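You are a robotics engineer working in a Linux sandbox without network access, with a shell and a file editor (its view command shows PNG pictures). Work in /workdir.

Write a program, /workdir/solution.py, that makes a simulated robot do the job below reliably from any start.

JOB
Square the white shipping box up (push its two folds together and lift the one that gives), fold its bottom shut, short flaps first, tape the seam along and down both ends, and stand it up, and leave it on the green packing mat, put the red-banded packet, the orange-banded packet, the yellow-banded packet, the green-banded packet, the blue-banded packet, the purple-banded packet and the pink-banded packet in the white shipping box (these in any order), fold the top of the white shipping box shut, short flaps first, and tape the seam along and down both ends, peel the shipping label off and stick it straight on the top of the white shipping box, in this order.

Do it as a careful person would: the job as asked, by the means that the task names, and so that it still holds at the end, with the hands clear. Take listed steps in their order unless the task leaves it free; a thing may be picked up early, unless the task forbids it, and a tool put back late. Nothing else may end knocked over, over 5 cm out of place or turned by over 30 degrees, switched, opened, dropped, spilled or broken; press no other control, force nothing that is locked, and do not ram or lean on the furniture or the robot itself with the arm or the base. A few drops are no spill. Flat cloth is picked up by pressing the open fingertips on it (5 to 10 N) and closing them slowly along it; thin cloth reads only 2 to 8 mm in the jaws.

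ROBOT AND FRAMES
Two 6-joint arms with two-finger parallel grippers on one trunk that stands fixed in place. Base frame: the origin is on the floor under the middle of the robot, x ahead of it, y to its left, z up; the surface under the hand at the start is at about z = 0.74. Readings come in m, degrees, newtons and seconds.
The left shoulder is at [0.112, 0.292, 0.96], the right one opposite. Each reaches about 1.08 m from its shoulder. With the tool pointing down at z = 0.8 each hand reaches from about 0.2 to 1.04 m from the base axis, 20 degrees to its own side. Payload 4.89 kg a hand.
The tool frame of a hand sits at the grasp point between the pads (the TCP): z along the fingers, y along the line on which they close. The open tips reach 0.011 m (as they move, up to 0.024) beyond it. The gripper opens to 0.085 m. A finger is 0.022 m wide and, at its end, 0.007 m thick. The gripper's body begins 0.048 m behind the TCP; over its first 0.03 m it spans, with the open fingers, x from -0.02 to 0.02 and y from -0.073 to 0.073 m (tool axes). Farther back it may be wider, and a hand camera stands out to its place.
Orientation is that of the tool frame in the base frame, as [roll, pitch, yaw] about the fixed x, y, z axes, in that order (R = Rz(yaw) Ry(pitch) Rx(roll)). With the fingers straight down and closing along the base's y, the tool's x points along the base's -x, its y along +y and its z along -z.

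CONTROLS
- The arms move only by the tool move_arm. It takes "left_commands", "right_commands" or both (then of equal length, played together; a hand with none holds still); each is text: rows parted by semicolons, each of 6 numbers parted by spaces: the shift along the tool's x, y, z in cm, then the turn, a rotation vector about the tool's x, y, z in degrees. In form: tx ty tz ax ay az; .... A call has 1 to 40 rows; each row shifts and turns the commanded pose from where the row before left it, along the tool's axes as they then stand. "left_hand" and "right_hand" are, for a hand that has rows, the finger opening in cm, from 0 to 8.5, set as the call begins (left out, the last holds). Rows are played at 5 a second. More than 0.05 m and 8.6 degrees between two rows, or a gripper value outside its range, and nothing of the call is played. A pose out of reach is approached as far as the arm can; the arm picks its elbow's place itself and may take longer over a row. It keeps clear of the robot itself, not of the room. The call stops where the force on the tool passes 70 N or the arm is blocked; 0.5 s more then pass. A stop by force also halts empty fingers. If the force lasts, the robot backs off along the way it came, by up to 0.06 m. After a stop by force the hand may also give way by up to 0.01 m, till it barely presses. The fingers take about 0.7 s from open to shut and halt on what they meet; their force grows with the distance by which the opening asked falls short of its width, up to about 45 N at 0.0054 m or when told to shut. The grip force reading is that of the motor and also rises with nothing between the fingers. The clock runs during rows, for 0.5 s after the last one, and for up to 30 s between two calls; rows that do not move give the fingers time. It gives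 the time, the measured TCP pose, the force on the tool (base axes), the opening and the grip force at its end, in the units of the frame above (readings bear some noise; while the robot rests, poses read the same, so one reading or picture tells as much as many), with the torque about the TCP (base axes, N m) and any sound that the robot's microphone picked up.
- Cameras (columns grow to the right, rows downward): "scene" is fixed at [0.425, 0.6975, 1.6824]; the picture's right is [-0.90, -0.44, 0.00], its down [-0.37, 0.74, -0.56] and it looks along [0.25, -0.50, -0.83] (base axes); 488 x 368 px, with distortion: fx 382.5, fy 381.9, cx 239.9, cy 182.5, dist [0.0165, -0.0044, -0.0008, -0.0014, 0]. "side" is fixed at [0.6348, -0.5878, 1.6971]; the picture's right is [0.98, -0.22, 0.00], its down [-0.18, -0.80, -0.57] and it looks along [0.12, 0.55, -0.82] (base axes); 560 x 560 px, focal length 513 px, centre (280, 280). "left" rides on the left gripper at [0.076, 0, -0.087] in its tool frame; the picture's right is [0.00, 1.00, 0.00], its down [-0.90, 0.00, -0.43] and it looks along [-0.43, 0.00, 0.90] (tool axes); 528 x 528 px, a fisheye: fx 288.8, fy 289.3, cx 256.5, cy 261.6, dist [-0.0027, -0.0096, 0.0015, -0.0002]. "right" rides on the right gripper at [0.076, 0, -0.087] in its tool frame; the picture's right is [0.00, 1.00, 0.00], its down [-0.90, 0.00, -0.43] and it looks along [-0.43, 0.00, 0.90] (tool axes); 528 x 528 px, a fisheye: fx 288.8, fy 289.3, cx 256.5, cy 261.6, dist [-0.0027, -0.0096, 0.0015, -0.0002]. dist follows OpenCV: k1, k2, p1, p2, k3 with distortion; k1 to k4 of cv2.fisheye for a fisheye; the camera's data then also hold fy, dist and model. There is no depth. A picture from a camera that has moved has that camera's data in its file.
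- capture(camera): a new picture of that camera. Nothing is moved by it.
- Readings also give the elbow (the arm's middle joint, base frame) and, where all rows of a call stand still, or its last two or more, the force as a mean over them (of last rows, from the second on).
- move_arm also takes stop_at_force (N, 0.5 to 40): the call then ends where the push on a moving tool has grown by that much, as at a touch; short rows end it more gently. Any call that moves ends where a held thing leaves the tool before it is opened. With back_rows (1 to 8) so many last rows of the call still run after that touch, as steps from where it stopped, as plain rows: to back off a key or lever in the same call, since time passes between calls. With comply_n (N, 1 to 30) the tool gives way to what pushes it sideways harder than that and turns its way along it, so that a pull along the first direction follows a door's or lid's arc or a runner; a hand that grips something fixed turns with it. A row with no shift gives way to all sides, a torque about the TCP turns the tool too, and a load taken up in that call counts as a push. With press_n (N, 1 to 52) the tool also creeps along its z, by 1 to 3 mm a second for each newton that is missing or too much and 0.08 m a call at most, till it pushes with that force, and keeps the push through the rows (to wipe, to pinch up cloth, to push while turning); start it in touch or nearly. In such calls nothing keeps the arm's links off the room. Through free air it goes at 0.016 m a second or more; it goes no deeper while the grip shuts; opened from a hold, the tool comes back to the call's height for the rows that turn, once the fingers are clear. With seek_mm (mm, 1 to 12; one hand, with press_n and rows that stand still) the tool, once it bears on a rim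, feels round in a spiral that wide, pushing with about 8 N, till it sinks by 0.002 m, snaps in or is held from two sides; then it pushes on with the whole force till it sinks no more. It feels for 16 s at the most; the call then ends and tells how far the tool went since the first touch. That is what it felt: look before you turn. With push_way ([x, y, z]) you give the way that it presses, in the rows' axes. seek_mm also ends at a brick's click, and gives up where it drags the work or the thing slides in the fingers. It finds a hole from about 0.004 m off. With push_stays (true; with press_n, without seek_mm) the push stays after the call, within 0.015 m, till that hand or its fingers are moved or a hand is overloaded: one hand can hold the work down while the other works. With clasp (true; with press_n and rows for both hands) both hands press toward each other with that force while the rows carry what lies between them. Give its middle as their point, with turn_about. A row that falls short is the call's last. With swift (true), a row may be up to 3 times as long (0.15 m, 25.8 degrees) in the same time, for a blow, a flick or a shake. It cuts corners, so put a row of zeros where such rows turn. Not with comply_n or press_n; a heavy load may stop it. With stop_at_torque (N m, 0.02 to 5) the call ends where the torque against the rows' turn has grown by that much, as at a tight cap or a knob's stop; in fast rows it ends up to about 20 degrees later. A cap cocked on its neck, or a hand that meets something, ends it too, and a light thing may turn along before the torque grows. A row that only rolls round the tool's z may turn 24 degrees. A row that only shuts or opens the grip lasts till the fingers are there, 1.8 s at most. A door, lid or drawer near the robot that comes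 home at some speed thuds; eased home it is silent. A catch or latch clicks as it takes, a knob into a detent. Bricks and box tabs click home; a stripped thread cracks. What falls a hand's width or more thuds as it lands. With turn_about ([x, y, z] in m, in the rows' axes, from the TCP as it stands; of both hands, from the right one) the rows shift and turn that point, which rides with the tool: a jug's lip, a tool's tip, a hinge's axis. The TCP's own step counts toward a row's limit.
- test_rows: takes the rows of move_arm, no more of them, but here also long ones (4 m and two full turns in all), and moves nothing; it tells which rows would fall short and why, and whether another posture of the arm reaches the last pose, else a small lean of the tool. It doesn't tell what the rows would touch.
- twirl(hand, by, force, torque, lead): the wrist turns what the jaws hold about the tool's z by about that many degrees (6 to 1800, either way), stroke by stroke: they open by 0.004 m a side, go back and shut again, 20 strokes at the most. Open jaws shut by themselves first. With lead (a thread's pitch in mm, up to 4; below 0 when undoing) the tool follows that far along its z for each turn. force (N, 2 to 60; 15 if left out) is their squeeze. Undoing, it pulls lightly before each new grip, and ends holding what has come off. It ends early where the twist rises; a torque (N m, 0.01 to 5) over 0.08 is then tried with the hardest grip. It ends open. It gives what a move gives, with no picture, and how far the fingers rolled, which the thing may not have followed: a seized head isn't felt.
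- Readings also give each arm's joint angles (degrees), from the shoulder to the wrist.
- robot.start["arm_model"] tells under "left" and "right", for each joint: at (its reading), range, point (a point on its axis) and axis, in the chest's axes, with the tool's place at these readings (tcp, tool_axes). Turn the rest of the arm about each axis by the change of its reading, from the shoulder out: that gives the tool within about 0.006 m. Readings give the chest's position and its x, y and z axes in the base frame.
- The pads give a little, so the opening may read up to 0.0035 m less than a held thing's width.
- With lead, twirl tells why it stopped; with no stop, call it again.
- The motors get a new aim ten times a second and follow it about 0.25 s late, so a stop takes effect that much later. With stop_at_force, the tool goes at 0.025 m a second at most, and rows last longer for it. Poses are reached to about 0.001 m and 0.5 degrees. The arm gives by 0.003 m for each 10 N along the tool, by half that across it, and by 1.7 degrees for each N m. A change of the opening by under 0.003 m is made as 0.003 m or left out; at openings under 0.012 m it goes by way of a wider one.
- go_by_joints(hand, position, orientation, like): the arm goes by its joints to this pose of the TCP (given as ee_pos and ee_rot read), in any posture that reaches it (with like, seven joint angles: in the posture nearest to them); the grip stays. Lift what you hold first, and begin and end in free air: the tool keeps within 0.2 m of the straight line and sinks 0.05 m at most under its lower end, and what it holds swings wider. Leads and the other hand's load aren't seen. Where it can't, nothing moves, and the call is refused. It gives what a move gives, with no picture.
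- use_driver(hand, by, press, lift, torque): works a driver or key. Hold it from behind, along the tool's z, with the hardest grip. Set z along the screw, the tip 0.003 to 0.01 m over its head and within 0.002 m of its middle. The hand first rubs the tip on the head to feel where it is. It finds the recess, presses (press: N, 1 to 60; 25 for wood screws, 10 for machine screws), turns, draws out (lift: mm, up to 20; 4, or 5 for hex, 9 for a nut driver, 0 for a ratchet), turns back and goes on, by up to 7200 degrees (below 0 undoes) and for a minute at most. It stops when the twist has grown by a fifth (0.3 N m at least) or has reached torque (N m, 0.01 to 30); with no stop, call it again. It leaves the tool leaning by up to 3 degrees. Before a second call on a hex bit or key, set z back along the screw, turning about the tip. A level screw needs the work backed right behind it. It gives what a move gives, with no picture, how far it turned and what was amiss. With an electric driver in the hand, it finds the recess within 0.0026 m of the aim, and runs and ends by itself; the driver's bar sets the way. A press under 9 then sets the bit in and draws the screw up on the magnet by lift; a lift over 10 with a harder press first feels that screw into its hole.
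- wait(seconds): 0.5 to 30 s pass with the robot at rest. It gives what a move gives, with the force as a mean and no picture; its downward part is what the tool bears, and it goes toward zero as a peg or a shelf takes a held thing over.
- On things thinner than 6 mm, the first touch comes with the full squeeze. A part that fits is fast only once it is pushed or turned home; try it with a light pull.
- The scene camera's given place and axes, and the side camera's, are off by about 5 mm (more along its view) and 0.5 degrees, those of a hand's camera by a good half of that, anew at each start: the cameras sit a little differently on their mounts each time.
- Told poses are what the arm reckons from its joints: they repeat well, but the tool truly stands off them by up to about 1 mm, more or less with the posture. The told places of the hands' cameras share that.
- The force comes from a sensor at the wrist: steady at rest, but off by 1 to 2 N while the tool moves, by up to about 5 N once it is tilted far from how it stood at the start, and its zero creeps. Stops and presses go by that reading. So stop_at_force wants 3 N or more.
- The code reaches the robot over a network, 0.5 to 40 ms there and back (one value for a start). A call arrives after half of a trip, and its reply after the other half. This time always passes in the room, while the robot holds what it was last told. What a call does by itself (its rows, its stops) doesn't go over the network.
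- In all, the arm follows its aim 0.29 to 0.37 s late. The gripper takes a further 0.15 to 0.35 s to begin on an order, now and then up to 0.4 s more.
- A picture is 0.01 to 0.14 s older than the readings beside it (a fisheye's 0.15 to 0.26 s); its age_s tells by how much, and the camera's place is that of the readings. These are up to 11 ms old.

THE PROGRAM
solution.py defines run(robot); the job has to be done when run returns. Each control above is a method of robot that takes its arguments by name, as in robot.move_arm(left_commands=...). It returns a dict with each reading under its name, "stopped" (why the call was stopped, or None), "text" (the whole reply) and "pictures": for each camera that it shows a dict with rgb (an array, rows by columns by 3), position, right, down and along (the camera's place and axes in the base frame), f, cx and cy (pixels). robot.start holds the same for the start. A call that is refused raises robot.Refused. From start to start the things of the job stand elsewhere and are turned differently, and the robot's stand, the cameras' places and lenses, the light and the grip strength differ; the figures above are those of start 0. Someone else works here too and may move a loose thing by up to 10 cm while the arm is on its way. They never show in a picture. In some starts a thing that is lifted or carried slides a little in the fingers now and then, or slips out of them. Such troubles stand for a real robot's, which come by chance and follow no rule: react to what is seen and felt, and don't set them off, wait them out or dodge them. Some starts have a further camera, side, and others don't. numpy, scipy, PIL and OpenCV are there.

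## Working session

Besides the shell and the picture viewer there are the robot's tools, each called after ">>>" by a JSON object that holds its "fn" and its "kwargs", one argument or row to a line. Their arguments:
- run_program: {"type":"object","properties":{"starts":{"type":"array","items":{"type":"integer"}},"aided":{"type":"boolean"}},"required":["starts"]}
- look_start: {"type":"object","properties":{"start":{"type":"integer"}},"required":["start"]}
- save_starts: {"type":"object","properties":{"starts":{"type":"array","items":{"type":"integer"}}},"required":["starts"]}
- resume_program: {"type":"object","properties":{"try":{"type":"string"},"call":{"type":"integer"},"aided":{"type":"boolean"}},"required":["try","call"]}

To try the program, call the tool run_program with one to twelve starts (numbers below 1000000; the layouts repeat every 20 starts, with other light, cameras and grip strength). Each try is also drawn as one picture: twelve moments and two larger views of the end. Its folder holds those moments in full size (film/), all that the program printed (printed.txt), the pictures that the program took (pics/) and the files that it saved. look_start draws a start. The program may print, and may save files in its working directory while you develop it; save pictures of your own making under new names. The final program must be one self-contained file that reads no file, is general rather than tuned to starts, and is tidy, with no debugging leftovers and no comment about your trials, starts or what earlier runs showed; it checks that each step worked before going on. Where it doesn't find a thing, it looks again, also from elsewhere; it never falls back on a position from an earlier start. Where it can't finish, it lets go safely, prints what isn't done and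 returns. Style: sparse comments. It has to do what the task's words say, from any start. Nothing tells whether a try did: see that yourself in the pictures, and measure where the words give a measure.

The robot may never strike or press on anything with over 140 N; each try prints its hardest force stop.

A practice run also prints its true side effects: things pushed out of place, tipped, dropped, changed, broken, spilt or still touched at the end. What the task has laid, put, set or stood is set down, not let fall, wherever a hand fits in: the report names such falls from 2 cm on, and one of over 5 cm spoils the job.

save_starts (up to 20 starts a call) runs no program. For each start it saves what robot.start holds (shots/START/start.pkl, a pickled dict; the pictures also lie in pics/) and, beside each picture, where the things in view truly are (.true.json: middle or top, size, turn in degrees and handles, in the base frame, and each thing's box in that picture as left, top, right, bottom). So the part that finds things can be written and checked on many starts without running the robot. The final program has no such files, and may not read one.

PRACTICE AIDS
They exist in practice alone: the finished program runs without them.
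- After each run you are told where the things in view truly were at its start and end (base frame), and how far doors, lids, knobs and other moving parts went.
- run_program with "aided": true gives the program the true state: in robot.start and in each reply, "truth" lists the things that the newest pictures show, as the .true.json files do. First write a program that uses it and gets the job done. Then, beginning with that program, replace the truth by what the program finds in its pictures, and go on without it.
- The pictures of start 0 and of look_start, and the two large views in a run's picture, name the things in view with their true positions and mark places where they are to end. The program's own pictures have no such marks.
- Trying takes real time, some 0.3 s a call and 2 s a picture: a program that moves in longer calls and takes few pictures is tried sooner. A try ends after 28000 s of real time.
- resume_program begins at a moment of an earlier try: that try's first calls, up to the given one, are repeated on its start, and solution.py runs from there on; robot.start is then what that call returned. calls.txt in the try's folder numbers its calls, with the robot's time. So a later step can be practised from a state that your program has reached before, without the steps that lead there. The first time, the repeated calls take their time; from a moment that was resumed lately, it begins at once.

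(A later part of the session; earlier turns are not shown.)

```bash
cd /workdir; python3 - <<'E'
import json,glob,pickle,numpy as np
from PIL import Image
for s in range(20):
    T={}
    for f in sorted(glob.glob(f'shots/{s}/pics/*.true.json')):
        for t in json.load(open(f))['things']: T[t['name']]=t
    d=pickle.load(open(f'shots/{s}/start.pkl','rb'))
    print('---',s,[k for k in ('scene','side','left','right') if k in d],d['left_ee_pos'],d['right_ee_pos'],d['left_ee_rot'],d['right_ee_rot'],d['chest position'])
    for n,t in T.items():
        if 'packet' in n: continue
        print('   ',n,{k:v for k,v in t.items() if k not in('name','box','moves','shut_open')})
    print('   ',[(n.split('-')[0],t['centre'][:2],t['yaw']) for n,t in T.items() if 'packet' in n], [t['size'] for n,t in T.items() if 'packet' in n][:1])
E
```

```text
--- 0 [] [0.4539, 0.4363, 1.0071] [0.5611, -0.0025, 1.0635] [-180.0, 0.0, -180.0] [180.0, 0.0, 180.0] [0.0001, 0.0, 0.9599]
    white shipping box {'centre': [0.74, 0.135, 0.742], 'size': [0.26, 0.101, 0.004], 'yaw': -90.0, 'tilt': 0, 'foot_top_z': [0.74, 0.743]}
    green packing mat {'top': [0.748, 0.05, 0.74], 'size': [0.47, 0.345], 'yaw': 90.0}
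    white shipping box inside {'top': [0.695, 0.135, 0.828], 'size': [0.248, 0.158], 'yaw': -90.0}
    shipping label {'centre': [0.798, -0.415, 0.815], 'size': [0.092, 0.12, 0.0], 'yaw': -90.0, 'tilt': 0, 'foot_top_z': [0.815, 0.816]}
    white shipping box back bottom flap {'centre': [0.646, -0.035, 0.752], 'handles': [[0.611, -0.077, 0.752]], 'axis': [0.0, -1.0, 0.0], 'pivot': [0.689, -0.035, 0.752], 'now': 0.0}
    white shipping box right bottom flap {'centre': [0.65, -0.08, 0.745], 'handles': [[0.615, -0.053, 0.744]], 'axis': [0.0, 1.0, -0.03], 'pivot': [0.693, -0.08, 0.745], 'now': -0.0}
    white shipping box front bottom flap {'centre': [0.646, 0.135, 0.742], 'handles': [[0.611, 0.177, 0.742]], 'axis': [0.0, 1.0, 0.0], 'pivot': [0.689, 0.135, 0.742], 'now': 0.0}
    white shipping box back wall {'centre': [0.74, -0.035, 0.752], 'axis': [-1.0, 0.0, 0.0], 'pivot': [0.74, -0.165, 0.75], 'now': 178.0}
    white shipping box right wall {'centre': [0.74, -0.08, 0.745], 'axis': [-1.0, 0.0, 0.0], 'pivot': [0.74, 0.005, 0.743], 'now': 2.0}
    [('red', [0.609, 0.363], -157.0), ('orange', [0.72, 0.345], -92.0), ('yellow', [0.846, 0.328], 8.0), ('green', [0.919, 0.456], 60.0), ('blue', [0.605, 0.477], -121.0), ('purple', [0.745, 0.571], -177.0), ('pink', [0.802, 0.459], -40.0)] [[0.094, 0.043, 0.02]]
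--- 1 [] [0.4696, 0.5489, 1.0357] [0.56, -0.0274, 0.9937] [-180.0, 0.0, -180.0] [180.0, 0.1, -180.0] [-0.0001, -0.0001, 0.9602]
    white shipping box {'centre': [0.629, 0.098, 0.742], 'size': [0.26, 0.101, 0.004], 'yaw': -75.0, 'tilt': 0, 'foot_top_z': [0.74, 0.743]}
    green packing mat {'top': [0.698, 0.05, 0.74], 'size': [0.47, 0.345], 'yaw': 90.0}
    white shipping box inside {'top': [0.586, 0.086, 0.828], 'size': [0.248, 0.158], 'yaw': -75.0}
    shipping label {'centre': [0.692, -0.428, 0.815], 'size': [0.092, 0.12, 0.0], 'yaw': -106.0, 'tilt': 0, 'foot_top_z': [0.815, 0.816]}
    white shipping box back bottom flap {'centre': [0.583, -0.091, 0.752], 'handles': [[0.561, -0.141, 0.752]], 'axis': [0.26, -0.96, 0.0], 'pivot': [0.625, -0.079, 0.752], 'now': 0.0}
    white shipping box back wall {'centre': [0.674, -0.066, 0.752], 'axis': [-0.96, -0.26, 0.0], 'pivot': [0.708, -0.191, 0.75], 'now': 178.0}
    white shipping box front bottom flap {'centre': [0.539, 0.073, 0.742], 'handles': [[0.494, 0.105, 0.742]], 'axis': [-0.26, 0.96, 0.0], 'pivot': [0.58, 0.085, 0.742], 'now': 0.0}
    white shipping box left bottom flap {'centre': [0.53, 0.118, 0.749], 'handles': [[0.504, 0.082, 0.75]], 'axis': [0.26, -0.96, 0.03], 'pivot': [0.572, 0.129, 0.749], 'now': 0.0}
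    white shipping box left wall {'centre': [0.617, 0.142, 0.749], 'axis': [-0.96, -0.26, 0.0], 'pivot': [0.64, 0.06, 0.75], 'now': 2.0}
    [('red', [0.637, 0.345], -121.0), ('orange', [0.543, 0.415], -85.0), ('yellow', [0.906, 0.51], 75.0), ('green', [0.774, 0.362], -143.0), ('blue', [0.577, 0.577], -75.0), ('purple', [0.679, 0.48], -113.0), ('pink', [0.771, 0.507], -96.0)] [[0.094, 0.043, 0.02]]
--- 2 [] [0.5724, 0.3463, 1.0157] [0.539, -0.1555, 1.0535] [-180.0, 0.0, 180.0] [-180.0, 0.0, 179.9] [0.0, 0.0001, 0.96]
    white shipping box {'centre': [0.697, 0.025, 0.742], 'size': [0.26, 0.101, 0.004], 'yaw': -94.0, 'tilt': 0, 'foot_top_z': [0.74, 0.743]}
    green packing mat {'top': [0.748, -0.05, 0.74], 'size': [0.47, 0.345], 'yaw': 90.0}
    white shipping box inside {'top': [0.652, 0.028, 0.828], 'size': [0.248, 0.158], 'yaw': -94.0}
    shipping label {'centre': [0.813, -0.52, 0.815], 'size': [0.092, 0.12, 0.0], 'yaw': -120.0, 'tilt': 0, 'foot_top_z': [0.815, 0.816]}
    white shipping box back bottom flap {'centre': [0.592, -0.139, 0.752], 'handles': [[0.555, -0.179, 0.752]], 'axis': [-0.06, -1.0, 0.0], 'pivot': [0.635, -0.141, 0.752], 'now': 0.0}
    white shipping box right bottom flap {'centre': [0.593, -0.184, 0.745], 'handles': [[0.56, -0.155, 0.744]], 'axis': [0.06, 1.0, -0.03], 'pivot': [0.636, -0.187, 0.745], 'now': -0.0}
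    white shipping box back wall {'centre': [0.686, -0.145, 0.752], 'axis': [-1.0, 0.06, 0.0], 'pivot': [0.678, -0.274, 0.75], 'now': 178.0}
    white shipping box right wall {'centre': [0.683, -0.19, 0.745], 'axis': [-1.0, 0.06, 0.0], 'pivot': [0.688, -0.105, 0.743], 'now': 2.0}
    white shipping box front bottom flap {'centre': [0.603, 0.031, 0.742], 'handles': [[0.571, 0.075, 0.742]], 'axis': [0.06, 1.0, 0.0], 'pivot': [0.646, 0.028, 0.742], 'now': 0.0}
    [('red', [0.628, 0.249], -51.0), ('orange', [0.737, 0.248], -90.0), ('yellow', [0.806, 0.252], -92.0), ('green', [0.939, 0.307], -179.0), ('blue', [0.67, 0.423], 40.0), ('purple', [0.764, 0.402], -91.0), ('pink', [0.936, 0.447], 68.0)] [[0.094, 0.043, 0.02]]
--- 3 [] [0.4395, 0.4031, 1.0517] [0.5547, -0.0805, 1.0565] [179.9, 0.0, -180.0] [-180.0, 0.0, -180.0] [0.0, 0.0001, 0.96]
    white shipping box {'centre': [0.693, 0.085, 0.742], 'size': [0.26, 0.101, 0.004], 'yaw': -88.0, 'tilt': 0, 'foot_top_z': [0.74, 0.743]}
    green packing mat {'top': [0.698, 0.0, 0.74], 'size': [0.47, 0.345], 'yaw': 90.0}
    white shipping box inside {'top': [0.648, 0.083, 0.828], 'size': [0.248, 0.158], 'yaw': -88.0}
    shipping label {'centre': [0.855, -0.45, 0.815], 'size': [0.092, 0.12, 0.0], 'yaw': -89.0, 'tilt': 0, 'foot_top_z': [0.815, 0.816]}
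    white shipping box back bottom flap {'centre': [0.606, -0.089, 0.752], 'handles': [[0.572, -0.132, 0.752]], 'axis': [0.04, -1.0, 0.0], 'pivot': [0.649, -0.087, 0.752], 'now': 0.0}
    white shipping box right bottom flap {'centre': [0.611, -0.134, 0.745], 'handles': [[0.575, -0.108, 0.744]], 'axis': [-0.04, 1.0, -0.03], 'pivot': [0.654, -0.132, 0.745], 'now': -0.0}
    white shipping box back wall {'centre': [0.699, -0.085, 0.752], 'axis': [-1.0, -0.04, 0.0], 'pivot': [0.704, -0.215, 0.75], 'now': 178.0}
    white shipping box right wall {'centre': [0.701, -0.13, 0.745], 'axis': [-1.0, -0.04, 0.0], 'pivot': [0.698, -0.045, 0.743], 'now': 2.0}
    white shipping box front bottom flap {'centre': [0.599, 0.081, 0.742], 'handles': [[0.563, 0.122, 0.742]], 'axis': [-0.04, 1.0, 0.0], 'pivot': [0.642, 0.083, 0.742], 'now': 0.0}
    [('red', [0.615, 0.313], 3.0), ('orange', [0.768, 0.288], -59.0), ('yellow', [0.709, 0.507], 179.0), ('green', [0.94, 0.316], 66.0), ('blue', [0.587, 0.409], 74.0), ('purple', [0.726, 0.41], -83.0), ('pink', [0.907, 0.486], -132.0)] [[0.094, 0.043, 0.02]]
--- 4 [] [0.6155, 0.4605, 1.0403] [0.6061, -0.1069, 1.015] [-179.9, -0.1, 179.9] [180.0, -0.1, -180.0] [-0.0002, -0.0, 0.9599]
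    white shipping box {'centre': [0.79, 0.085, 0.742], 'size': [0.26, 0.101, 0.004], 'yaw': -90.0, 'tilt': 0, 'foot_top_z': [0.74, 0.743]}
    green packing mat {'top': [0.798, 0.0, 0.74], 'size': [0.47, 0.345], 'yaw': 90.0}
    white shipping box inside {'top': [0.745, 0.085, 0.828], 'size': [0.248, 0.158], 'yaw': -90.0}
    shipping label {'centre': [0.848, -0.465, 0.815], 'size': [0.092, 0.12, 0.0], 'yaw': -90.0, 'tilt': 0, 'foot_top_z': [0.815, 0.816]}
    white shipping box back bottom flap {'centre': [0.696, -0.085, 0.752], 'handles': [[0.661, -0.127, 0.752]], 'axis': [0.0, -1.0, 0.0], 'pivot': [0.739, -0.085, 0.752], 'now': 0.0}
    white shipping box back wall {'centre': [0.79, -0.085, 0.752], 'axis': [-1.0, 0.0, 0.0], 'pivot': [0.79, -0.215, 0.75], 'now': 178.0}
    white shipping box front bottom flap {'centre': [0.696, 0.085, 0.742], 'handles': [[0.661, 0.127, 0.742]], 'axis': [0.0, 1.0, 0.0], 'pivot': [0.739, 0.085, 0.742], 'now': 0.0}
    white shipping box left bottom flap {'centre': [0.7, 0.13, 0.749], 'handles': [[0.665, 0.103, 0.75]], 'axis': [0.0, -1.0, 0.03], 'pivot': [0.743, 0.13, 0.749], 'now': 0.0}
    white shipping box back top flap {'centre': [0.884, -0.085, 0.752], 'handles': [[0.919, -0.085, 0.752]], 'axis': [0.0, 1.0, 0.0], 'pivot': [0.841, -0.085, 0.752], 'now': 0.0}
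    [('red', [0.911, 0.305], -98.0), ('orange', [0.77, 0.295], -92.0), ('yellow', [0.848, 0.295], -89.0), ('green', [1.006, 0.329], 78.0), ('blue', [0.724, 0.39], 8.0), ('purple', [0.809, 0.423], -91.0), ('pink', [0.727, 0.483], -86.0)] [[0.094, 0.043, 0.02]]
--- 5 [] [0.4885, 0.4009, 0.98] [0.5594, -0.0377, 0.9993] [180.0, 0.0, -180.0] [-180.0, 0.0, -180.0] [0.0001, -0.0001, 0.96]
    white shipping box {'centre': [0.72, 0.095, 0.742], 'size': [0.26, 0.101, 0.004], 'yaw': -81.0, 'tilt': 0, 'foot_top_z': [0.74, 0.743]}
    green packing mat {'top': [0.698, 0.0, 0.74], 'size': [0.47, 0.345], 'yaw': 90.0}
    white shipping box inside {'top': [0.676, 0.088, 0.828], 'size': [0.248, 0.158], 'yaw': -81.0}
    shipping label {'centre': [0.698, -0.454, 0.815], 'size': [0.092, 0.12, 0.0], 'yaw': -97.0, 'tilt': 0, 'foot_top_z': [0.815, 0.816]}
    white shipping box back bottom flap {'centre': [0.653, -0.087, 0.752], 'handles': [[0.624, -0.134, 0.752]], 'axis': [0.15, -0.99, 0.0], 'pivot': [0.695, -0.08, 0.752], 'now': 0.0}
    white shipping box right bottom flap {'centre': [0.663, -0.131, 0.745], 'handles': [[0.625, -0.109, 0.744]], 'axis': [-0.15, 0.99, -0.03], 'pivot': [0.706, -0.124, 0.745], 'now': -0.0}
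    white shipping box front bottom flap {'centre': [0.627, 0.081, 0.742], 'handles': [[0.587, 0.118, 0.742]], 'axis': [-0.15, 0.99, 0.0], 'pivot': [0.67, 0.088, 0.742], 'now': 0.0}
    white shipping box left bottom flap {'centre': [0.624, 0.126, 0.749], 'handles': [[0.594, 0.094, 0.75]], 'axis': [0.15, -0.99, 0.03], 'pivot': [0.667, 0.133, 0.749], 'now': 0.0}
    white shipping box back wall {'centre': [0.745, -0.073, 0.752], 'axis': [-0.99, -0.15, 0.0], 'pivot': [0.765, -0.201, 0.75], 'now': 178.0}
    [('red', [0.58, 0.299], 134.0), ('orange', [0.697, 0.305], -90.0), ('yellow', [0.605, 0.543], -155.0), ('green', [0.916, 0.247], 106.0), ('blue', [0.65, 0.434], 77.0), ('purple', [0.809, 0.352], 86.0), ('pink', [0.855, 0.528], 142.0)] [[0.094, 0.043, 0.02]]
--- 6 [] [0.673, 0.3998, 1.0182] [0.5374, -0.1589, 1.0658] [-180.0, 0.0, 180.0] [-180.0, 0.1, 180.0] [-0.0002, -0.0, 0.96]
    white shipping box {'centre': [0.784, -0.014, 0.742], 'size': [0.26, 0.101, 0.004], 'yaw': -73.0, 'tilt': 0, 'foot_top_z': [0.74, 0.743]}
    green packing mat {'top': [0.798, -0.05, 0.74], 'size': [0.47, 0.345], 'yaw': 90.0}
    white shipping box inside {'top': [0.742, -0.027, 0.828], 'size': [0.248, 0.158], 'yaw': -73.0}
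    shipping label {'centre': [0.864, -0.536, 0.815], 'size': [0.092, 0.12, 0.0], 'yaw': -119.0, 'tilt': 0, 'foot_top_z': [0.815, 0.816]}
    white shipping box back bottom flap {'centre': [0.743, -0.204, 0.752], 'handles': [[0.722, -0.254, 0.752]], 'axis': [0.29, -0.96, 0.0], 'pivot': [0.784, -0.191, 0.752], 'now': 0.0}
    white shipping box front bottom flap {'centre': [0.695, -0.041, 0.742], 'handles': [[0.649, -0.01, 0.742]], 'axis': [-0.29, 0.96, 0.0], 'pivot': [0.736, -0.029, 0.742], 'now': 0.0}
    white shipping box left bottom flap {'centre': [0.685, 0.003, 0.749], 'handles': [[0.66, -0.033, 0.75]], 'axis': [0.29, -0.96, 0.03], 'pivot': [0.727, 0.016, 0.749], 'now': 0.0}
    white shipping box back wall {'centre': [0.833, -0.177, 0.752], 'axis': [-0.96, -0.29, 0.0], 'pivot': [0.87, -0.302, 0.75], 'now': 178.0}
    white shipping box left wall {'centre': [0.772, 0.029, 0.749], 'axis': [-0.96, -0.29, 0.0], 'pivot': [0.796, -0.052, 0.75], 'now': 2.0}
    [('red', [0.654, 0.363], 94.0), ('orange', [0.691, 0.241], 177.0), ('yellow', [0.849, 0.279], -82.0), ('green', [0.937, 0.265], 126.0), ('blue', [0.723, 0.417], -90.0), ('purple', [0.831, 0.464], -1.0), ('pink', [0.967, 0.389], 95.0)] [[0.094, 0.043, 0.02]]
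--- 7 [] [0.6041, 0.4308, 1.0465] [0.5564, -0.0722, 1.0601] [180.0, 0.0, -180.0] [180.0, 0.1, 180.0] [-0.0001, 0.0002, 0.9599]
    white shipping box {'centre': [0.84, 0.135, 0.742], 'size': [0.26, 0.101, 0.004], 'yaw': -90.0, 'tilt': 0, 'foot_top_z': [0.74, 0.743]}
    green packing mat {'top': [0.848, 0.05, 0.74], 'size': [0.47, 0.345], 'yaw': 90.0}
    white shipping box inside {'top': [0.795, 0.135, 0.828], 'size': [0.248, 0.158], 'yaw': -90.0}
    shipping label {'centre': [0.898, -0.415, 0.815], 'size': [0.092, 0.12, 0.0], 'yaw': -90.0, 'tilt': 0, 'foot_top_z': [0.815, 0.816]}
    white shipping box back bottom flap {'centre': [0.746, -0.035, 0.752], 'handles': [[0.711, -0.077, 0.752]], 'axis': [0.0, -1.0, 0.0], 'pivot': [0.789, -0.035, 0.752], 'now': 0.0}
    white shipping box right bottom flap {'centre': [0.75, -0.08, 0.745], 'handles': [[0.715, -0.053, 0.744]], 'axis': [0.0, 1.0, -0.03], 'pivot': [0.793, -0.08, 0.745], 'now': -0.0}
    white shipping box left bottom flap {'centre': [0.75, 0.18, 0.749], 'handles': [[0.715, 0.153, 0.75]], 'axis': [0.0, -1.0, 0.03], 'pivot': [0.793, 0.18, 0.749], 'now': 0.0}
    white shipping box back wall {'centre': [0.84, -0.035, 0.752], 'axis': [-1.0, 0.0, 0.0], 'pivot': [0.84, -0.165, 0.75], 'now': 178.0}
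    white shipping box right wall {'centre': [0.84, -0.08, 0.745], 'axis': [-1.0, 0.0, 0.0], 'pivot': [0.84, 0.005, 0.743], 'now': 2.0}
    [('red', [0.726, 0.326], 92.0), ('orange', [1.066, 0.378], -76.0), ('yellow', [0.88, 0.377], 124.0), ('green', [0.976, 0.345], -93.0), ('blue', [0.729, 0.519], 65.0), ('purple', [0.794, 0.337], 83.0), ('pink', [0.867, 0.498], -163.0)] [[0.094, 0.043, 0.02]]
--- 8 [] [0.6326, 0.3312, 0.9905] [0.535, -0.1667, 1.03] [180.0, 0.0, 180.0] [-180.0, 0.0, 180.0] [0.0, -0.0001, 0.9599]
    white shipping box {'centre': [0.675, -0.026, 0.742], 'size': [0.26, 0.101, 0.004], 'yaw': -88.0, 'tilt': 0, 'foot_top_z': [0.74, 0.743]}
    green packing mat {'top': [0.698, -0.1, 0.74], 'size': [0.47, 0.345], 'yaw': 90.0}
    white shipping box inside {'top': [0.63, -0.027, 0.828], 'size': [0.248, 0.158], 'yaw': -88.0}
    shipping label {'centre': [0.629, -0.594, 0.815], 'size': [0.092, 0.12, 0.0], 'yaw': -89.0, 'tilt': 0, 'foot_top_z': [0.815, 0.816]}
    white shipping box back bottom flap {'centre': [0.587, -0.199, 0.752], 'handles': [[0.554, -0.242, 0.752]], 'axis': [0.04, -1.0, 0.0], 'pivot': [0.63, -0.197, 0.752], 'now': 0.0}
    white shipping box back wall {'centre': [0.681, -0.196, 0.752], 'axis': [-1.0, -0.04, 0.0], 'pivot': [0.686, -0.325, 0.75], 'now': 178.0}
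    white shipping box front bottom flap {'centre': [0.581, -0.029, 0.742], 'handles': [[0.545, 0.012, 0.742]], 'axis': [-0.04, 1.0, 0.0], 'pivot': [0.624, -0.028, 0.742], 'now': 0.0}
    white shipping box left bottom flap {'centre': [0.584, 0.016, 0.749], 'handles': [[0.55, -0.012, 0.75]], 'axis': [0.04, -1.0, 0.03], 'pivot': [0.627, 0.018, 0.749], 'now': 0.0}
    white shipping box left wall {'centre': [0.673, 0.019, 0.749], 'axis': [-1.0, -0.04, 0.0], 'pivot': [0.676, -0.066, 0.75], 'now': 2.0}
    [('red', [0.592, 0.195], -87.0), ('orange', [0.712, 0.182], 105.0), ('yellow', [0.827, 0.169], 32.0), ('green', [0.904, 0.288], 121.0), ('blue', [0.601, 0.379], -35.0), ('purple', [0.784, 0.335], 53.0), ('pink', [0.523, 0.208], -91.0)] [[0.094, 0.043, 0.02]]
< truncated lines 100-125 >
..., 0.828], 'size': [0.248, 0.158], 'yaw': -87.0}
    shipping label {'centre': [0.83, -0.463, 0.815], 'size': [0.092, 0.12, 0.0], 'yaw': -119.0, 'tilt': 0, 'foot_top_z': [0.815, 0.816]}
    white shipping box back bottom flap {'centre': [0.605, -0.079, 0.752], 'handles': [[0.572, -0.122, 0.752]], 'axis': [0.04, -1.0, 0.0], 'pivot': [0.648, -0.077, 0.752], 'now': 0.0}
    white shipping box right bottom flap {'centre': [0.61, -0.123, 0.745], 'handles': [[0.575, -0.098, 0.744]], 'axis': [-0.04, 1.0, -0.03], 'pivot': [0.654, -0.122, 0.745], 'now': -0.0}
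    white shipping box back wall {'centre': [0.698, -0.074, 0.752], 'axis': [-1.0, -0.04, 0.0], 'pivot': [0.704, -0.204, 0.75], 'now': 178.0}
    white shipping box right wall {'centre': [0.7, -0.12, 0.745], 'axis': [-1.0, -0.04, 0.0], 'pivot': [0.697, -0.035, 0.743], 'now': 2.0}
    white shipping box front bottom flap {'centre': [0.597, 0.091, 0.742], 'handles': [[0.561, 0.132, 0.742]], 'axis': [-0.04, 1.0, 0.0], 'pivot': [0.64, 0.093, 0.742], 'now': 0.0}
    [('red', [0.609, 0.362], 85.0), ('orange', [0.701, 0.297], -75.0), ('yellow', [0.803, 0.314], -69.0), ('green', [0.934, 0.348], -158.0), ('blue', [0.677, 0.419], -93.0), ('purple', [0.764, 0.494], 114.0), ('pink', [0.883, 0.503], -137.0)] [[0.094, 0.043, 0.02]]
--- 12 [] [0.4594, 0.4553, 1.0586] [0.5582, -0.0439, 1.0588] [180.0, -0.1, 180.0] [-180.0, 0.0, -180.0] [0.0, -0.0, 0.96]
    white shipping box {'centre': [0.74, 0.135, 0.742], 'size': [0.26, 0.101, 0.004], 'yaw': -90.0, 'tilt': 0, 'foot_top_z': [0.74, 0.743]}
    green packing mat {'top': [0.748, 0.05, 0.74], 'size': [0.47, 0.345], 'yaw': 90.0}
    white shipping box inside {'top': [0.695, 0.135, 0.828], 'size': [0.248, 0.158], 'yaw': -90.0}
    shipping label {'centre': [0.798, -0.415, 0.815], 'size': [0.092, 0.12, 0.0], 'yaw': -90.0, 'tilt': 0, 'foot_top_z': [0.815, 0.816]}
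    white shipping box back bottom flap {'centre': [0.646, -0.035, 0.752], 'handles': [[0.611, -0.077, 0.752]], 'axis': [0.0, -1.0, 0.0], 'pivot': [0.689, -0.035, 0.752], 'now': 0.0}
    white shipping box right bottom flap {'centre': [0.65, -0.08, 0.745], 'handles': [[0.615, -0.053, 0.744]], 'axis': [0.0, 1.0, -0.03], 'pivot': [0.693, -0.08, 0.745], 'now': -0.0}
    white shipping box back wall {'centre': [0.74, -0.035, 0.752], 'axis': [-1.0, 0.0, 0.0], 'pivot': [0.74, -0.165, 0.75], 'now': 178.0}
    white shipping box right wall {'centre': [0.74, -0.08, 0.745], 'axis': [-1.0, 0.0, 0.0], 'pivot': [0.74, 0.005, 0.743], 'now': 2.0}
    white shipping box front bottom flap {'centre': [0.646, 0.135, 0.742], 'handles': [[0.611, 0.177, 0.742]], 'axis': [0.0, 1.0, 0.0], 'pivot': [0.689, 0.135, 0.742], 'now': 0.0}
    [('red', [0.713, 0.349], -7.0), ('orange', [0.948, 0.453], -86.0), ('yellow', [0.875, 0.562], -141.0), ('green', [0.606, 0.357], 110.0), ('blue', [0.847, 0.443], 93.0), ('purple', [0.759, 0.473], -91.0), ('pink', [0.741, 0.57], 167.0)] [[0.094, 0.043, 0.02]]
--- 13 [] [0.5006, 0.3296, 1.041] [0.5547, -0.0792, 1.0158] [180.0, 0.0, -180.0] [-180.0, 0.0, -179.9] [-0.0001, -0.0001, 0.96]
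    white shipping box {'centre': [0.74, 0.035, 0.742], 'size': [0.26, 0.101, 0.004], 'yaw': -90.0, 'tilt': 0, 'foot_top_z': [0.74, 0.743]}
    green packing mat {'top': [0.748, -0.05, 0.74], 'size': [0.47, 0.345], 'yaw': 90.0}
    white shipping box inside {'top': [0.695, 0.035, 0.828], 'size': [0.248, 0.158], 'yaw': -90.0}
    shipping label {'centre': [0.798, -0.515, 0.815], 'size': [0.092, 0.12, 0.0], 'yaw': -90.0, 'tilt': 0, 'foot_top_z': [0.815, 0.816]}
    white shipping box back bottom flap {'centre': [0.646, -0.135, 0.752], 'handles': [[0.611, -0.177, 0.752]], 'axis': [0.0, -1.0, 0.0], 'pivot': [0.689, -0.135, 0.752], 'now': 0.0}
    white shipping box right bottom flap {'centre': [0.65, -0.18, 0.745], 'handles': [[0.615, -0.153, 0.744]], 'axis': [0.0, 1.0, -0.03], 'pivot': [0.693, -0.18, 0.745], 'now': -0.0}
    white shipping box front bottom flap {'centre': [0.646, 0.035, 0.742], 'handles': [[0.611, 0.077, 0.742]], 'axis': [0.0, 1.0, 0.0], 'pivot': [0.689, 0.035, 0.742], 'now': 0.0}
    white shipping box left bottom flap {'centre': [0.65, 0.08, 0.749], 'handles': [[0.615, 0.053, 0.75]], 'axis': [0.0, -1.0, 0.03], 'pivot': [0.693, 0.08, 0.749], 'now': 0.0}
    white shipping box back wall {'centre': [0.74, -0.135, 0.752], 'axis': [-1.0, 0.0, 0.0], 'pivot': [0.74, -0.265, 0.75], 'now': 178.0}
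    [('red', [0.608, 0.237], 21.0), ('orange', [0.733, 0.272], 20.0), ('yellow', [0.94, 0.33], 99.0), ('green', [0.93, 0.225], 9.0), ('blue', [0.733, 0.388], 126.0), ('purple', [0.587, 0.386], 101.0), ('pink', [0.865, 0.381], -75.0)] [[0.094, 0.043, 0.02]]
--- 14 [] [0.5683, 0.378, 1.0577] [0.5557, -0.0724, 1.0465] [180.0, -0.1, -179.9] [-180.0, 0.0, 180.0] [0.0, -0.0, 0.9599]
    white shipping box {'centre': [0.723, 0.077, 0.742], 'size': [0.26, 0.101, 0.004], 'yaw': -78.0, 'tilt': 0, 'foot_top_z': [0.74, 0.743]}
    green packing mat {'top': [0.798, 0.0, 0.74], 'size': [0.47, 0.345], 'yaw': 90.0}
    white shipping box inside {'top': [0.679, 0.068, 0.828], 'size': [0.248, 0.158], 'yaw': -78.0}
    shipping label {'centre': [0.97, -0.459, 0.815], 'size': [0.092, 0.12, 0.0], 'yaw': -97.0, 'tilt': 0, 'foot_top_z': [0.815, 0.816]}
    white shipping box back bottom flap {'centre': [0.665, -0.108, 0.752], 'handles': [[0.639, -0.157, 0.752]], 'axis': [0.2, -0.98, 0.0], 'pivot': [0.707, -0.1, 0.752], 'now': 0.0}
    white shipping box right bottom flap {'centre': [0.677, -0.152, 0.745], 'handles': [[0.638, -0.132, 0.744]], 'axis': [-0.2, 0.98, -0.03], 'pivot': [0.72, -0.143, 0.745], 'now': -0.0}
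    white shipping box front bottom flap {'centre': [0.631, 0.058, 0.742], 'handles': [[0.588, 0.093, 0.742]], 'axis': [-0.2, 0.98, 0.0], 'pivot': [0.673, 0.067, 0.742], 'now': 0.0}
    white shipping box left bottom flap {'centre': [0.625, 0.103, 0.749], 'handles': [[0.597, 0.069, 0.75]], 'axis': [0.2, -0.98, 0.03], 'pivot': [0.668, 0.112, 0.749], 'now': 0.0}
    white shipping box back wall {'centre': [0.757, -0.09, 0.752], 'axis': [-0.98, -0.2, 0.0], 'pivot': [0.782, -0.217, 0.75], 'now': 178.0}
    [('red', [0.678, 0.309], -45.0), ('orange', [0.773, 0.311], -96.0), ('yellow', [0.839, 0.3], -89.0), ('green', [0.973, 0.303], -106.0), ('blue', [0.669, 0.434], 144.0), ('purple', [0.78, 0.428], -102.0), ('pink', [1.01, 0.414], 16.0)] [[0.094, 0.043, 0.02]]
--- 15 [] [0.5079, 0.3813, 1.0634] [0.6011, -0.1526, 1.0256] [-180.0, 0.0, 180.0] [180.0, 0.0, 180.0] [0.0001, 0.0001, 0.9601]
    white shipping box {'centre': [0.681, 0.081, 0.742], 'size': [0.26, 0.101, 0.004], 'yaw': -92.0, 'tilt': 0, 'foot_top_z': [0.74, 0.743]}
    green packing mat {'top': [0.748, 0.0, 0.74], 'size': [0.47, 0.345], 'yaw': 90.0}
    white shipping box inside {'top': [0.636, 0.083, 0.828], 'size': [0.248, 0.158], 'yaw': -92.0}
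    shipping label {'centre': [0.78, -0.482, 0.815], 'size': [0.092, 0.12, 0.0], 'yaw': -69.0, 'tilt': 0, 'foot_top_z': [0.815, 0.816]}
    white shipping box right bottom flap {'centre': [0.583, -0.131, 0.745], 'handles': [[0.55, -0.102, 0.744]], 'axis': [0.03, 1.0, -0.03], 'pivot': [0.627, -0.132, 0.745], 'now': -0.0}
    white shipping box back bottom flap {'centre': [0.581, -0.086, 0.752], 'handles': [[0.545, -0.127, 0.752]], 'axis': [-0.03, -1.0, 0.0], 'pivot': [0.624, -0.087, 0.752], 'now': 0.0}
    white shipping box right wall {'centre': [0.673, -0.134, 0.745], 'axis': [-1.0, 0.03, 0.0], 'pivot': [0.676, -0.049, 0.743], 'now': 2.0}
    white shipping box back wall {'centre': [0.675, -0.089, 0.752], 'axis': [-1.0, 0.03, 0.0], 'pivot': [0.67, -0.219, 0.75], 'now': 178.0}
    blue tape gun {'centre': [0.726, -0.288, 0.769], 'size': [0.307, 0.125, 0.058], 'yaw': -3.0, 'tilt': 0, 'foot_top_z': [0.74, 0.798], 'handles': [[0.632, -0.301, 0.769]]}
    [('red', [0.621, 0.285], 26.0), ('orange', [0.989, 0.447], -18.0), ('yellow', [0.739, 0.281], -35.0), ('green', [0.87, 0.275], -90.0), ('blue', [0.778, 0.395], -109.0), ('purple', [0.671, 0.422], 37.0), ('pink', [0.974, 0.333], -131.0)] [[0.094, 0.043, 0.02]]
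--- 16 [] [0.507, 0.3513, 1.036] [0.5587, -0.0448, 1.0358] [180.0, 0.0, -180.0] [-180.0, 0.1, 180.0] [0.0, -0.0, 0.9599]
    white shipping box {'centre': [0.79, 0.135, 0.742], 'size': [0.26, 0.101, 0.004], 'yaw': -90.0, 'tilt': 0, 'foot_top_z': [0.74, 0.743]}
    green packing mat {'top': [0.798, 0.05, 0.74], 'size': [0.47, 0.345], 'yaw': 90.0}
    white shipping box inside {'top': [0.745, 0.135, 0.828], 'size': [0.248, 0.158], 'yaw': -90.0}
    shipping label {'centre': [0.848, -0.415, 0.815], 'size': [0.092, 0.12, 0.0], 'yaw': -90.0, 'tilt': 0, 'foot_top_z': [0.815, 0.816]}
    white shipping box back bottom flap {'centre': [0.696, -0.035, 0.752], 'handles': [[0.661, -0.077, 0.752]], 'axis': [0.0, -1.0, 0.0], 'pivot': [0.739, -0.035, 0.752], 'now': 0.0}
    white shipping box back wall {'centre': [0.79, -0.035, 0.752], 'axis': [-1.0, 0.0, 0.0], 'pivot': [0.79, -0.165, 0.75], 'now': 178.0}
    white shipping box front bottom flap {'centre': [0.696, 0.135, 0.742], 'handles': [[0.661, 0.177, 0.742]], 'axis': [0.0, 1.0, 0.0], 'pivot': [0.739, 0.135, 0.742], 'now': 0.0}
    white shipping box left bottom flap {'centre': [0.7, 0.18, 0.749], 'handles': [[0.665, 0.153, 0.75]], 'axis': [0.0, -1.0, 0.03], 'pivot': [0.743, 0.18, 0.749], 'now': 0.0}
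    white shipping box left wall {'centre': [0.79, 0.18, 0.749], 'axis': [-1.0, 0.0, 0.0], 'pivot': [0.79, 0.095, 0.75], 'now': 2.0}
    [('red', [0.649, 0.334], -131.0), ('orange', [0.789, 0.329], -171.0), ('yellow', [0.901, 0.332], -65.0), ('green', [0.967, 0.507], 87.0), ('blue', [0.651, 0.503], 112.0), ('purple', [0.775, 0.499], -73.0), ('pink', [0.997, 0.382], 112.0)] [[0.094, 0.043, 0.02]]
--- 17 [] [0.505, 0.3673, 1.0318] [0.6449, -0.1239, 1.0232] [180.0, 0.0, 180.0] [180.0, 0.0, 180.0] [-0.0, 0.0001, 0.9599]
    white shipping box {'centre': [0.674, -0.003, 0.742], 'size': [0.26, 0.101, 0.004], 'yaw': -86.0, 'tilt': 0, 'foot_top_z': [0.74, 0.743]}
    green packing mat {'top': [0.748, -0.1, 0.74], 'size': [0.47, 0.345], 'yaw': 90.0}
    white shipping box inside {'top': [0.63, -0.007, 0.828], 'size': [0.248, 0.158], 'yaw': -86.0}
    shipping label {'centre': [0.821, -0.577, 0.815], 'size': [0.092, 0.12, 0.0], 'yaw': -126.0, 'tilt': 0, 'foot_top_z': [0.815, 0.816]}
    white shipping box back wall {'centre': [0.687, -0.173, 0.752], 'axis': [-1.0, -0.08, 0.0], 'pivot': [0.697, -0.302, 0.75], 'now': 178.0}
    white shipping box back bottom flap {'centre': [0.593, -0.18, 0.752], 'handles': [[0.562, -0.225, 0.752]], 'axis': [0.08, -1.0, 0.0], 'pivot': [0.637, -0.177, 0.752], 'now': 0.0}
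    white shipping box back top flap {'centre': [0.781, -0.166, 0.752], 'handles': [[0.815, -0.163, 0.752]], 'axis': [-0.08, 1.0, 0.0], 'pivot': [0.738, -0.169, 0.752], 'now': 0.0}
    white shipping box front bottom flap {'centre': [0.58, -0.011, 0.742], 'handles': [[0.543, 0.029, 0.742]], 'axis': [-0.08, 1.0, 0.0], 'pivot': [0.623, -0.007, 0.742], 'now': 0.0}
    white shipping box left wall {'centre': [0.671, 0.042, 0.749], 'axis': [-1.0, -0.08, 0.0], 'pivot': [0.677, -0.043, 0.75], 'now': 2.0}
    [('red', [0.92, 0.196], 160.0), ('orange', [0.705, 0.194], 140.0), ('yellow', [0.805, 0.199], -92.0), ('green', [0.938, 0.305], -147.0), ('blue', [0.656, 0.305], 94.0), ('purple', [0.743, 0.35], 95.0), ('pink', [0.834, 0.357], -95.0)] [[0.094, 0.043, 0.02]]
--- 18 [] [0.4198, 0.4923, 1.039] [0.5606, 0.0007, 1.04] [180.0, 0.0, 180.0] [-180.0, 0.0, -179.9] [-0.0001, -0.0002, 0.9601]
    white shipping box {'centre': [0.628, 0.161, 0.742], 'size': [0.26, 0.101, 0.004], 'yaw': -77.0, 'tilt': 0, 'foot_top_z': [0.74, 0.743]}
    green packing mat {'top': [0.698, 0.1, 0.74], 'size': [0.47, 0.345], 'yaw': 90.0}
    white shipping box inside {'top': [0.585, 0.151, 0.828], 'size': [0.248, 0.158], 'yaw': -77.0}
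    shipping label {'centre': [0.669, -0.412, 0.815], 'size': [0.092, 0.12, 0.0], 'yaw': -119.0, 'tilt': 0, 'foot_top_z': [0.815, 0.816]}
    white shipping box back bottom flap {'centre': [0.576, -0.026, 0.752], 'handles': [[0.552, -0.075, 0.752]], 'axis': [0.23, -0.97, 0.0], 'pivot': [0.618, -0.016, 0.752], 'now': 0.0}
    white shipping box back wall {'centre': [0.668, -0.004, 0.752], 'axis': [-0.97, -0.23, 0.0], 'pivot': [0.698, -0.131, 0.75], 'now': 178.0}
    white shipping box front bottom flap {'centre': [0.537, 0.139, 0.742], 'handles': [[0.494, 0.172, 0.742]], 'axis': [-0.23, 0.97, 0.0], 'pivot': [0.579, 0.149, 0.742], 'now': 0.0}
    white shipping box left bottom flap {'centre': [0.531, 0.184, 0.749], 'handles': [[0.503, 0.149, 0.75]], 'axis': [0.23, -0.97, 0.03], 'pivot': [0.573, 0.194, 0.749], 'now': 0.0}
    white shipping box back top flap {'centre': [0.759, 0.017, 0.752], 'handles': [[0.793, 0.025, 0.752]], 'axis': [-0.23, 0.97, 0.0], 'pivot': [0.717, 0.007, 0.752], 'now': 0.0}
    [('red', [0.696, 0.409], -76.0), ('orange', [0.592, 0.36], 149.0), ('yellow', [0.811, 0.599], -73.0), ('green', [0.877, 0.443], 119.0), ('blue', [0.666, 0.627], 9.0), ('purple', [0.594, 0.482], 117.0), ('pink', [0.764, 0.506], 4.0)] [[0.094, 0.043, 0.02]]
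--- 19 [] [0.5274, 0.329, 1.077] [0.5961, -0.1831, 1.0393] [-180.0, 0.0, 180.0] [180.0, 0.0, -179.9] [0.0002, -0.0, 0.9599]
    white shipping box {'centre': [0.735, 0.046, 0.742], 'size': [0.26, 0.101, 0.004], 'yaw': -93.0, 'tilt': 0, 'foot_top_z': [0.74, 0.743]}
    green packing mat {'top': [0.798, -0.05, 0.74], 'size': [0.47, 0.345], 'yaw': 90.0}
    white shipping box inside {'top': [0.69, 0.049, 0.828], 'size': [0.248, 0.158], 'yaw': -93.0}
    shipping label {'centre': [0.838, -0.566, 0.815], 'size': [0.092, 0.12, 0.0], 'yaw': -89.0, 'tilt': 0, 'foot_top_z': [0.815, 0.816]}
    white shipping box back bottom flap {'centre': [0.631, -0.118, 0.752], 'handles': [[0.593, -0.158, 0.752]], 'axis': [-0.06, -1.0, 0.0], 'pivot': [0.674, -0.12, 0.752], 'now': 0.0}
    white shipping box right bottom flap {'centre': [0.632, -0.163, 0.745], 'handles': [[0.599, -0.134, 0.744]], 'axis': [0.06, 1.0, -0.03], 'pivot': [0.675, -0.166, 0.745], 'now': -0.0}
    white shipping box right wall {'centre': [0.722, -0.169, 0.745], 'axis': [-1.0, 0.06, 0.0], 'pivot': [0.727, -0.084, 0.743], 'now': 2.0}
    white shipping box back wall {'centre': [0.724, -0.123, 0.752], 'axis': [-1.0, 0.06, 0.0], 'pivot': [0.717, -0.253, 0.75], 'now': 178.0}
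    white shipping box right top flap {'centre': [0.811, -0.174, 0.745], 'handles': [[0.846, -0.176, 0.745]], 'axis': [-0.06, -1.0, 0.03], 'pivot': [0.768, -0.171, 0.745], 'now': -0.0}
    [('red', [0.688, 0.263], 124.0), ('orange', [0.819, 0.235], 8.0), ('yellow', [1.019, 0.257], 19.0), ('green', [0.923, 0.215], -82.0), ('blue', [0.696, 0.428], -161.0), ('purple', [0.844, 0.363], -127.0), ('pink', [1.005, 0.343], -7.0)] [[0.094, 0.043, 0.02]]
```

```bash
cd /workdir; mkdir -p v; python3 - <<'E'
from PIL import Image
import os
ims=[Image.open(f'shots/{s}/pics/000_scene.png') for s in range(20)]
print([i.size for i in ims])
for k in range(2):
    W=Image.new('RGB',(488*4,368*3))
    for i,im in enumerate(ims[k*10:k*10+10]): W.paste(im.resize((488,368)),((i%4)*488,(i//4)*368))
    W.save(f'v/scenes{k}.png')
Image.open('shots/0/pics/000_side.png').resize((1400,1400),Image.LANCZOS).save('v/side0.png')
E
```

```text
[(488, 368), (488, 368), (488, 368), (488, 368), (488, 368), (488, 368), (488, 368), (488, 368), (488, 368), (488, 368), (488, 368), (488, 368), (488, 368), (488, 368), (488, 368), (488, 368), (488, 368), (488, 368), (488, 368), (488, 368)]
```

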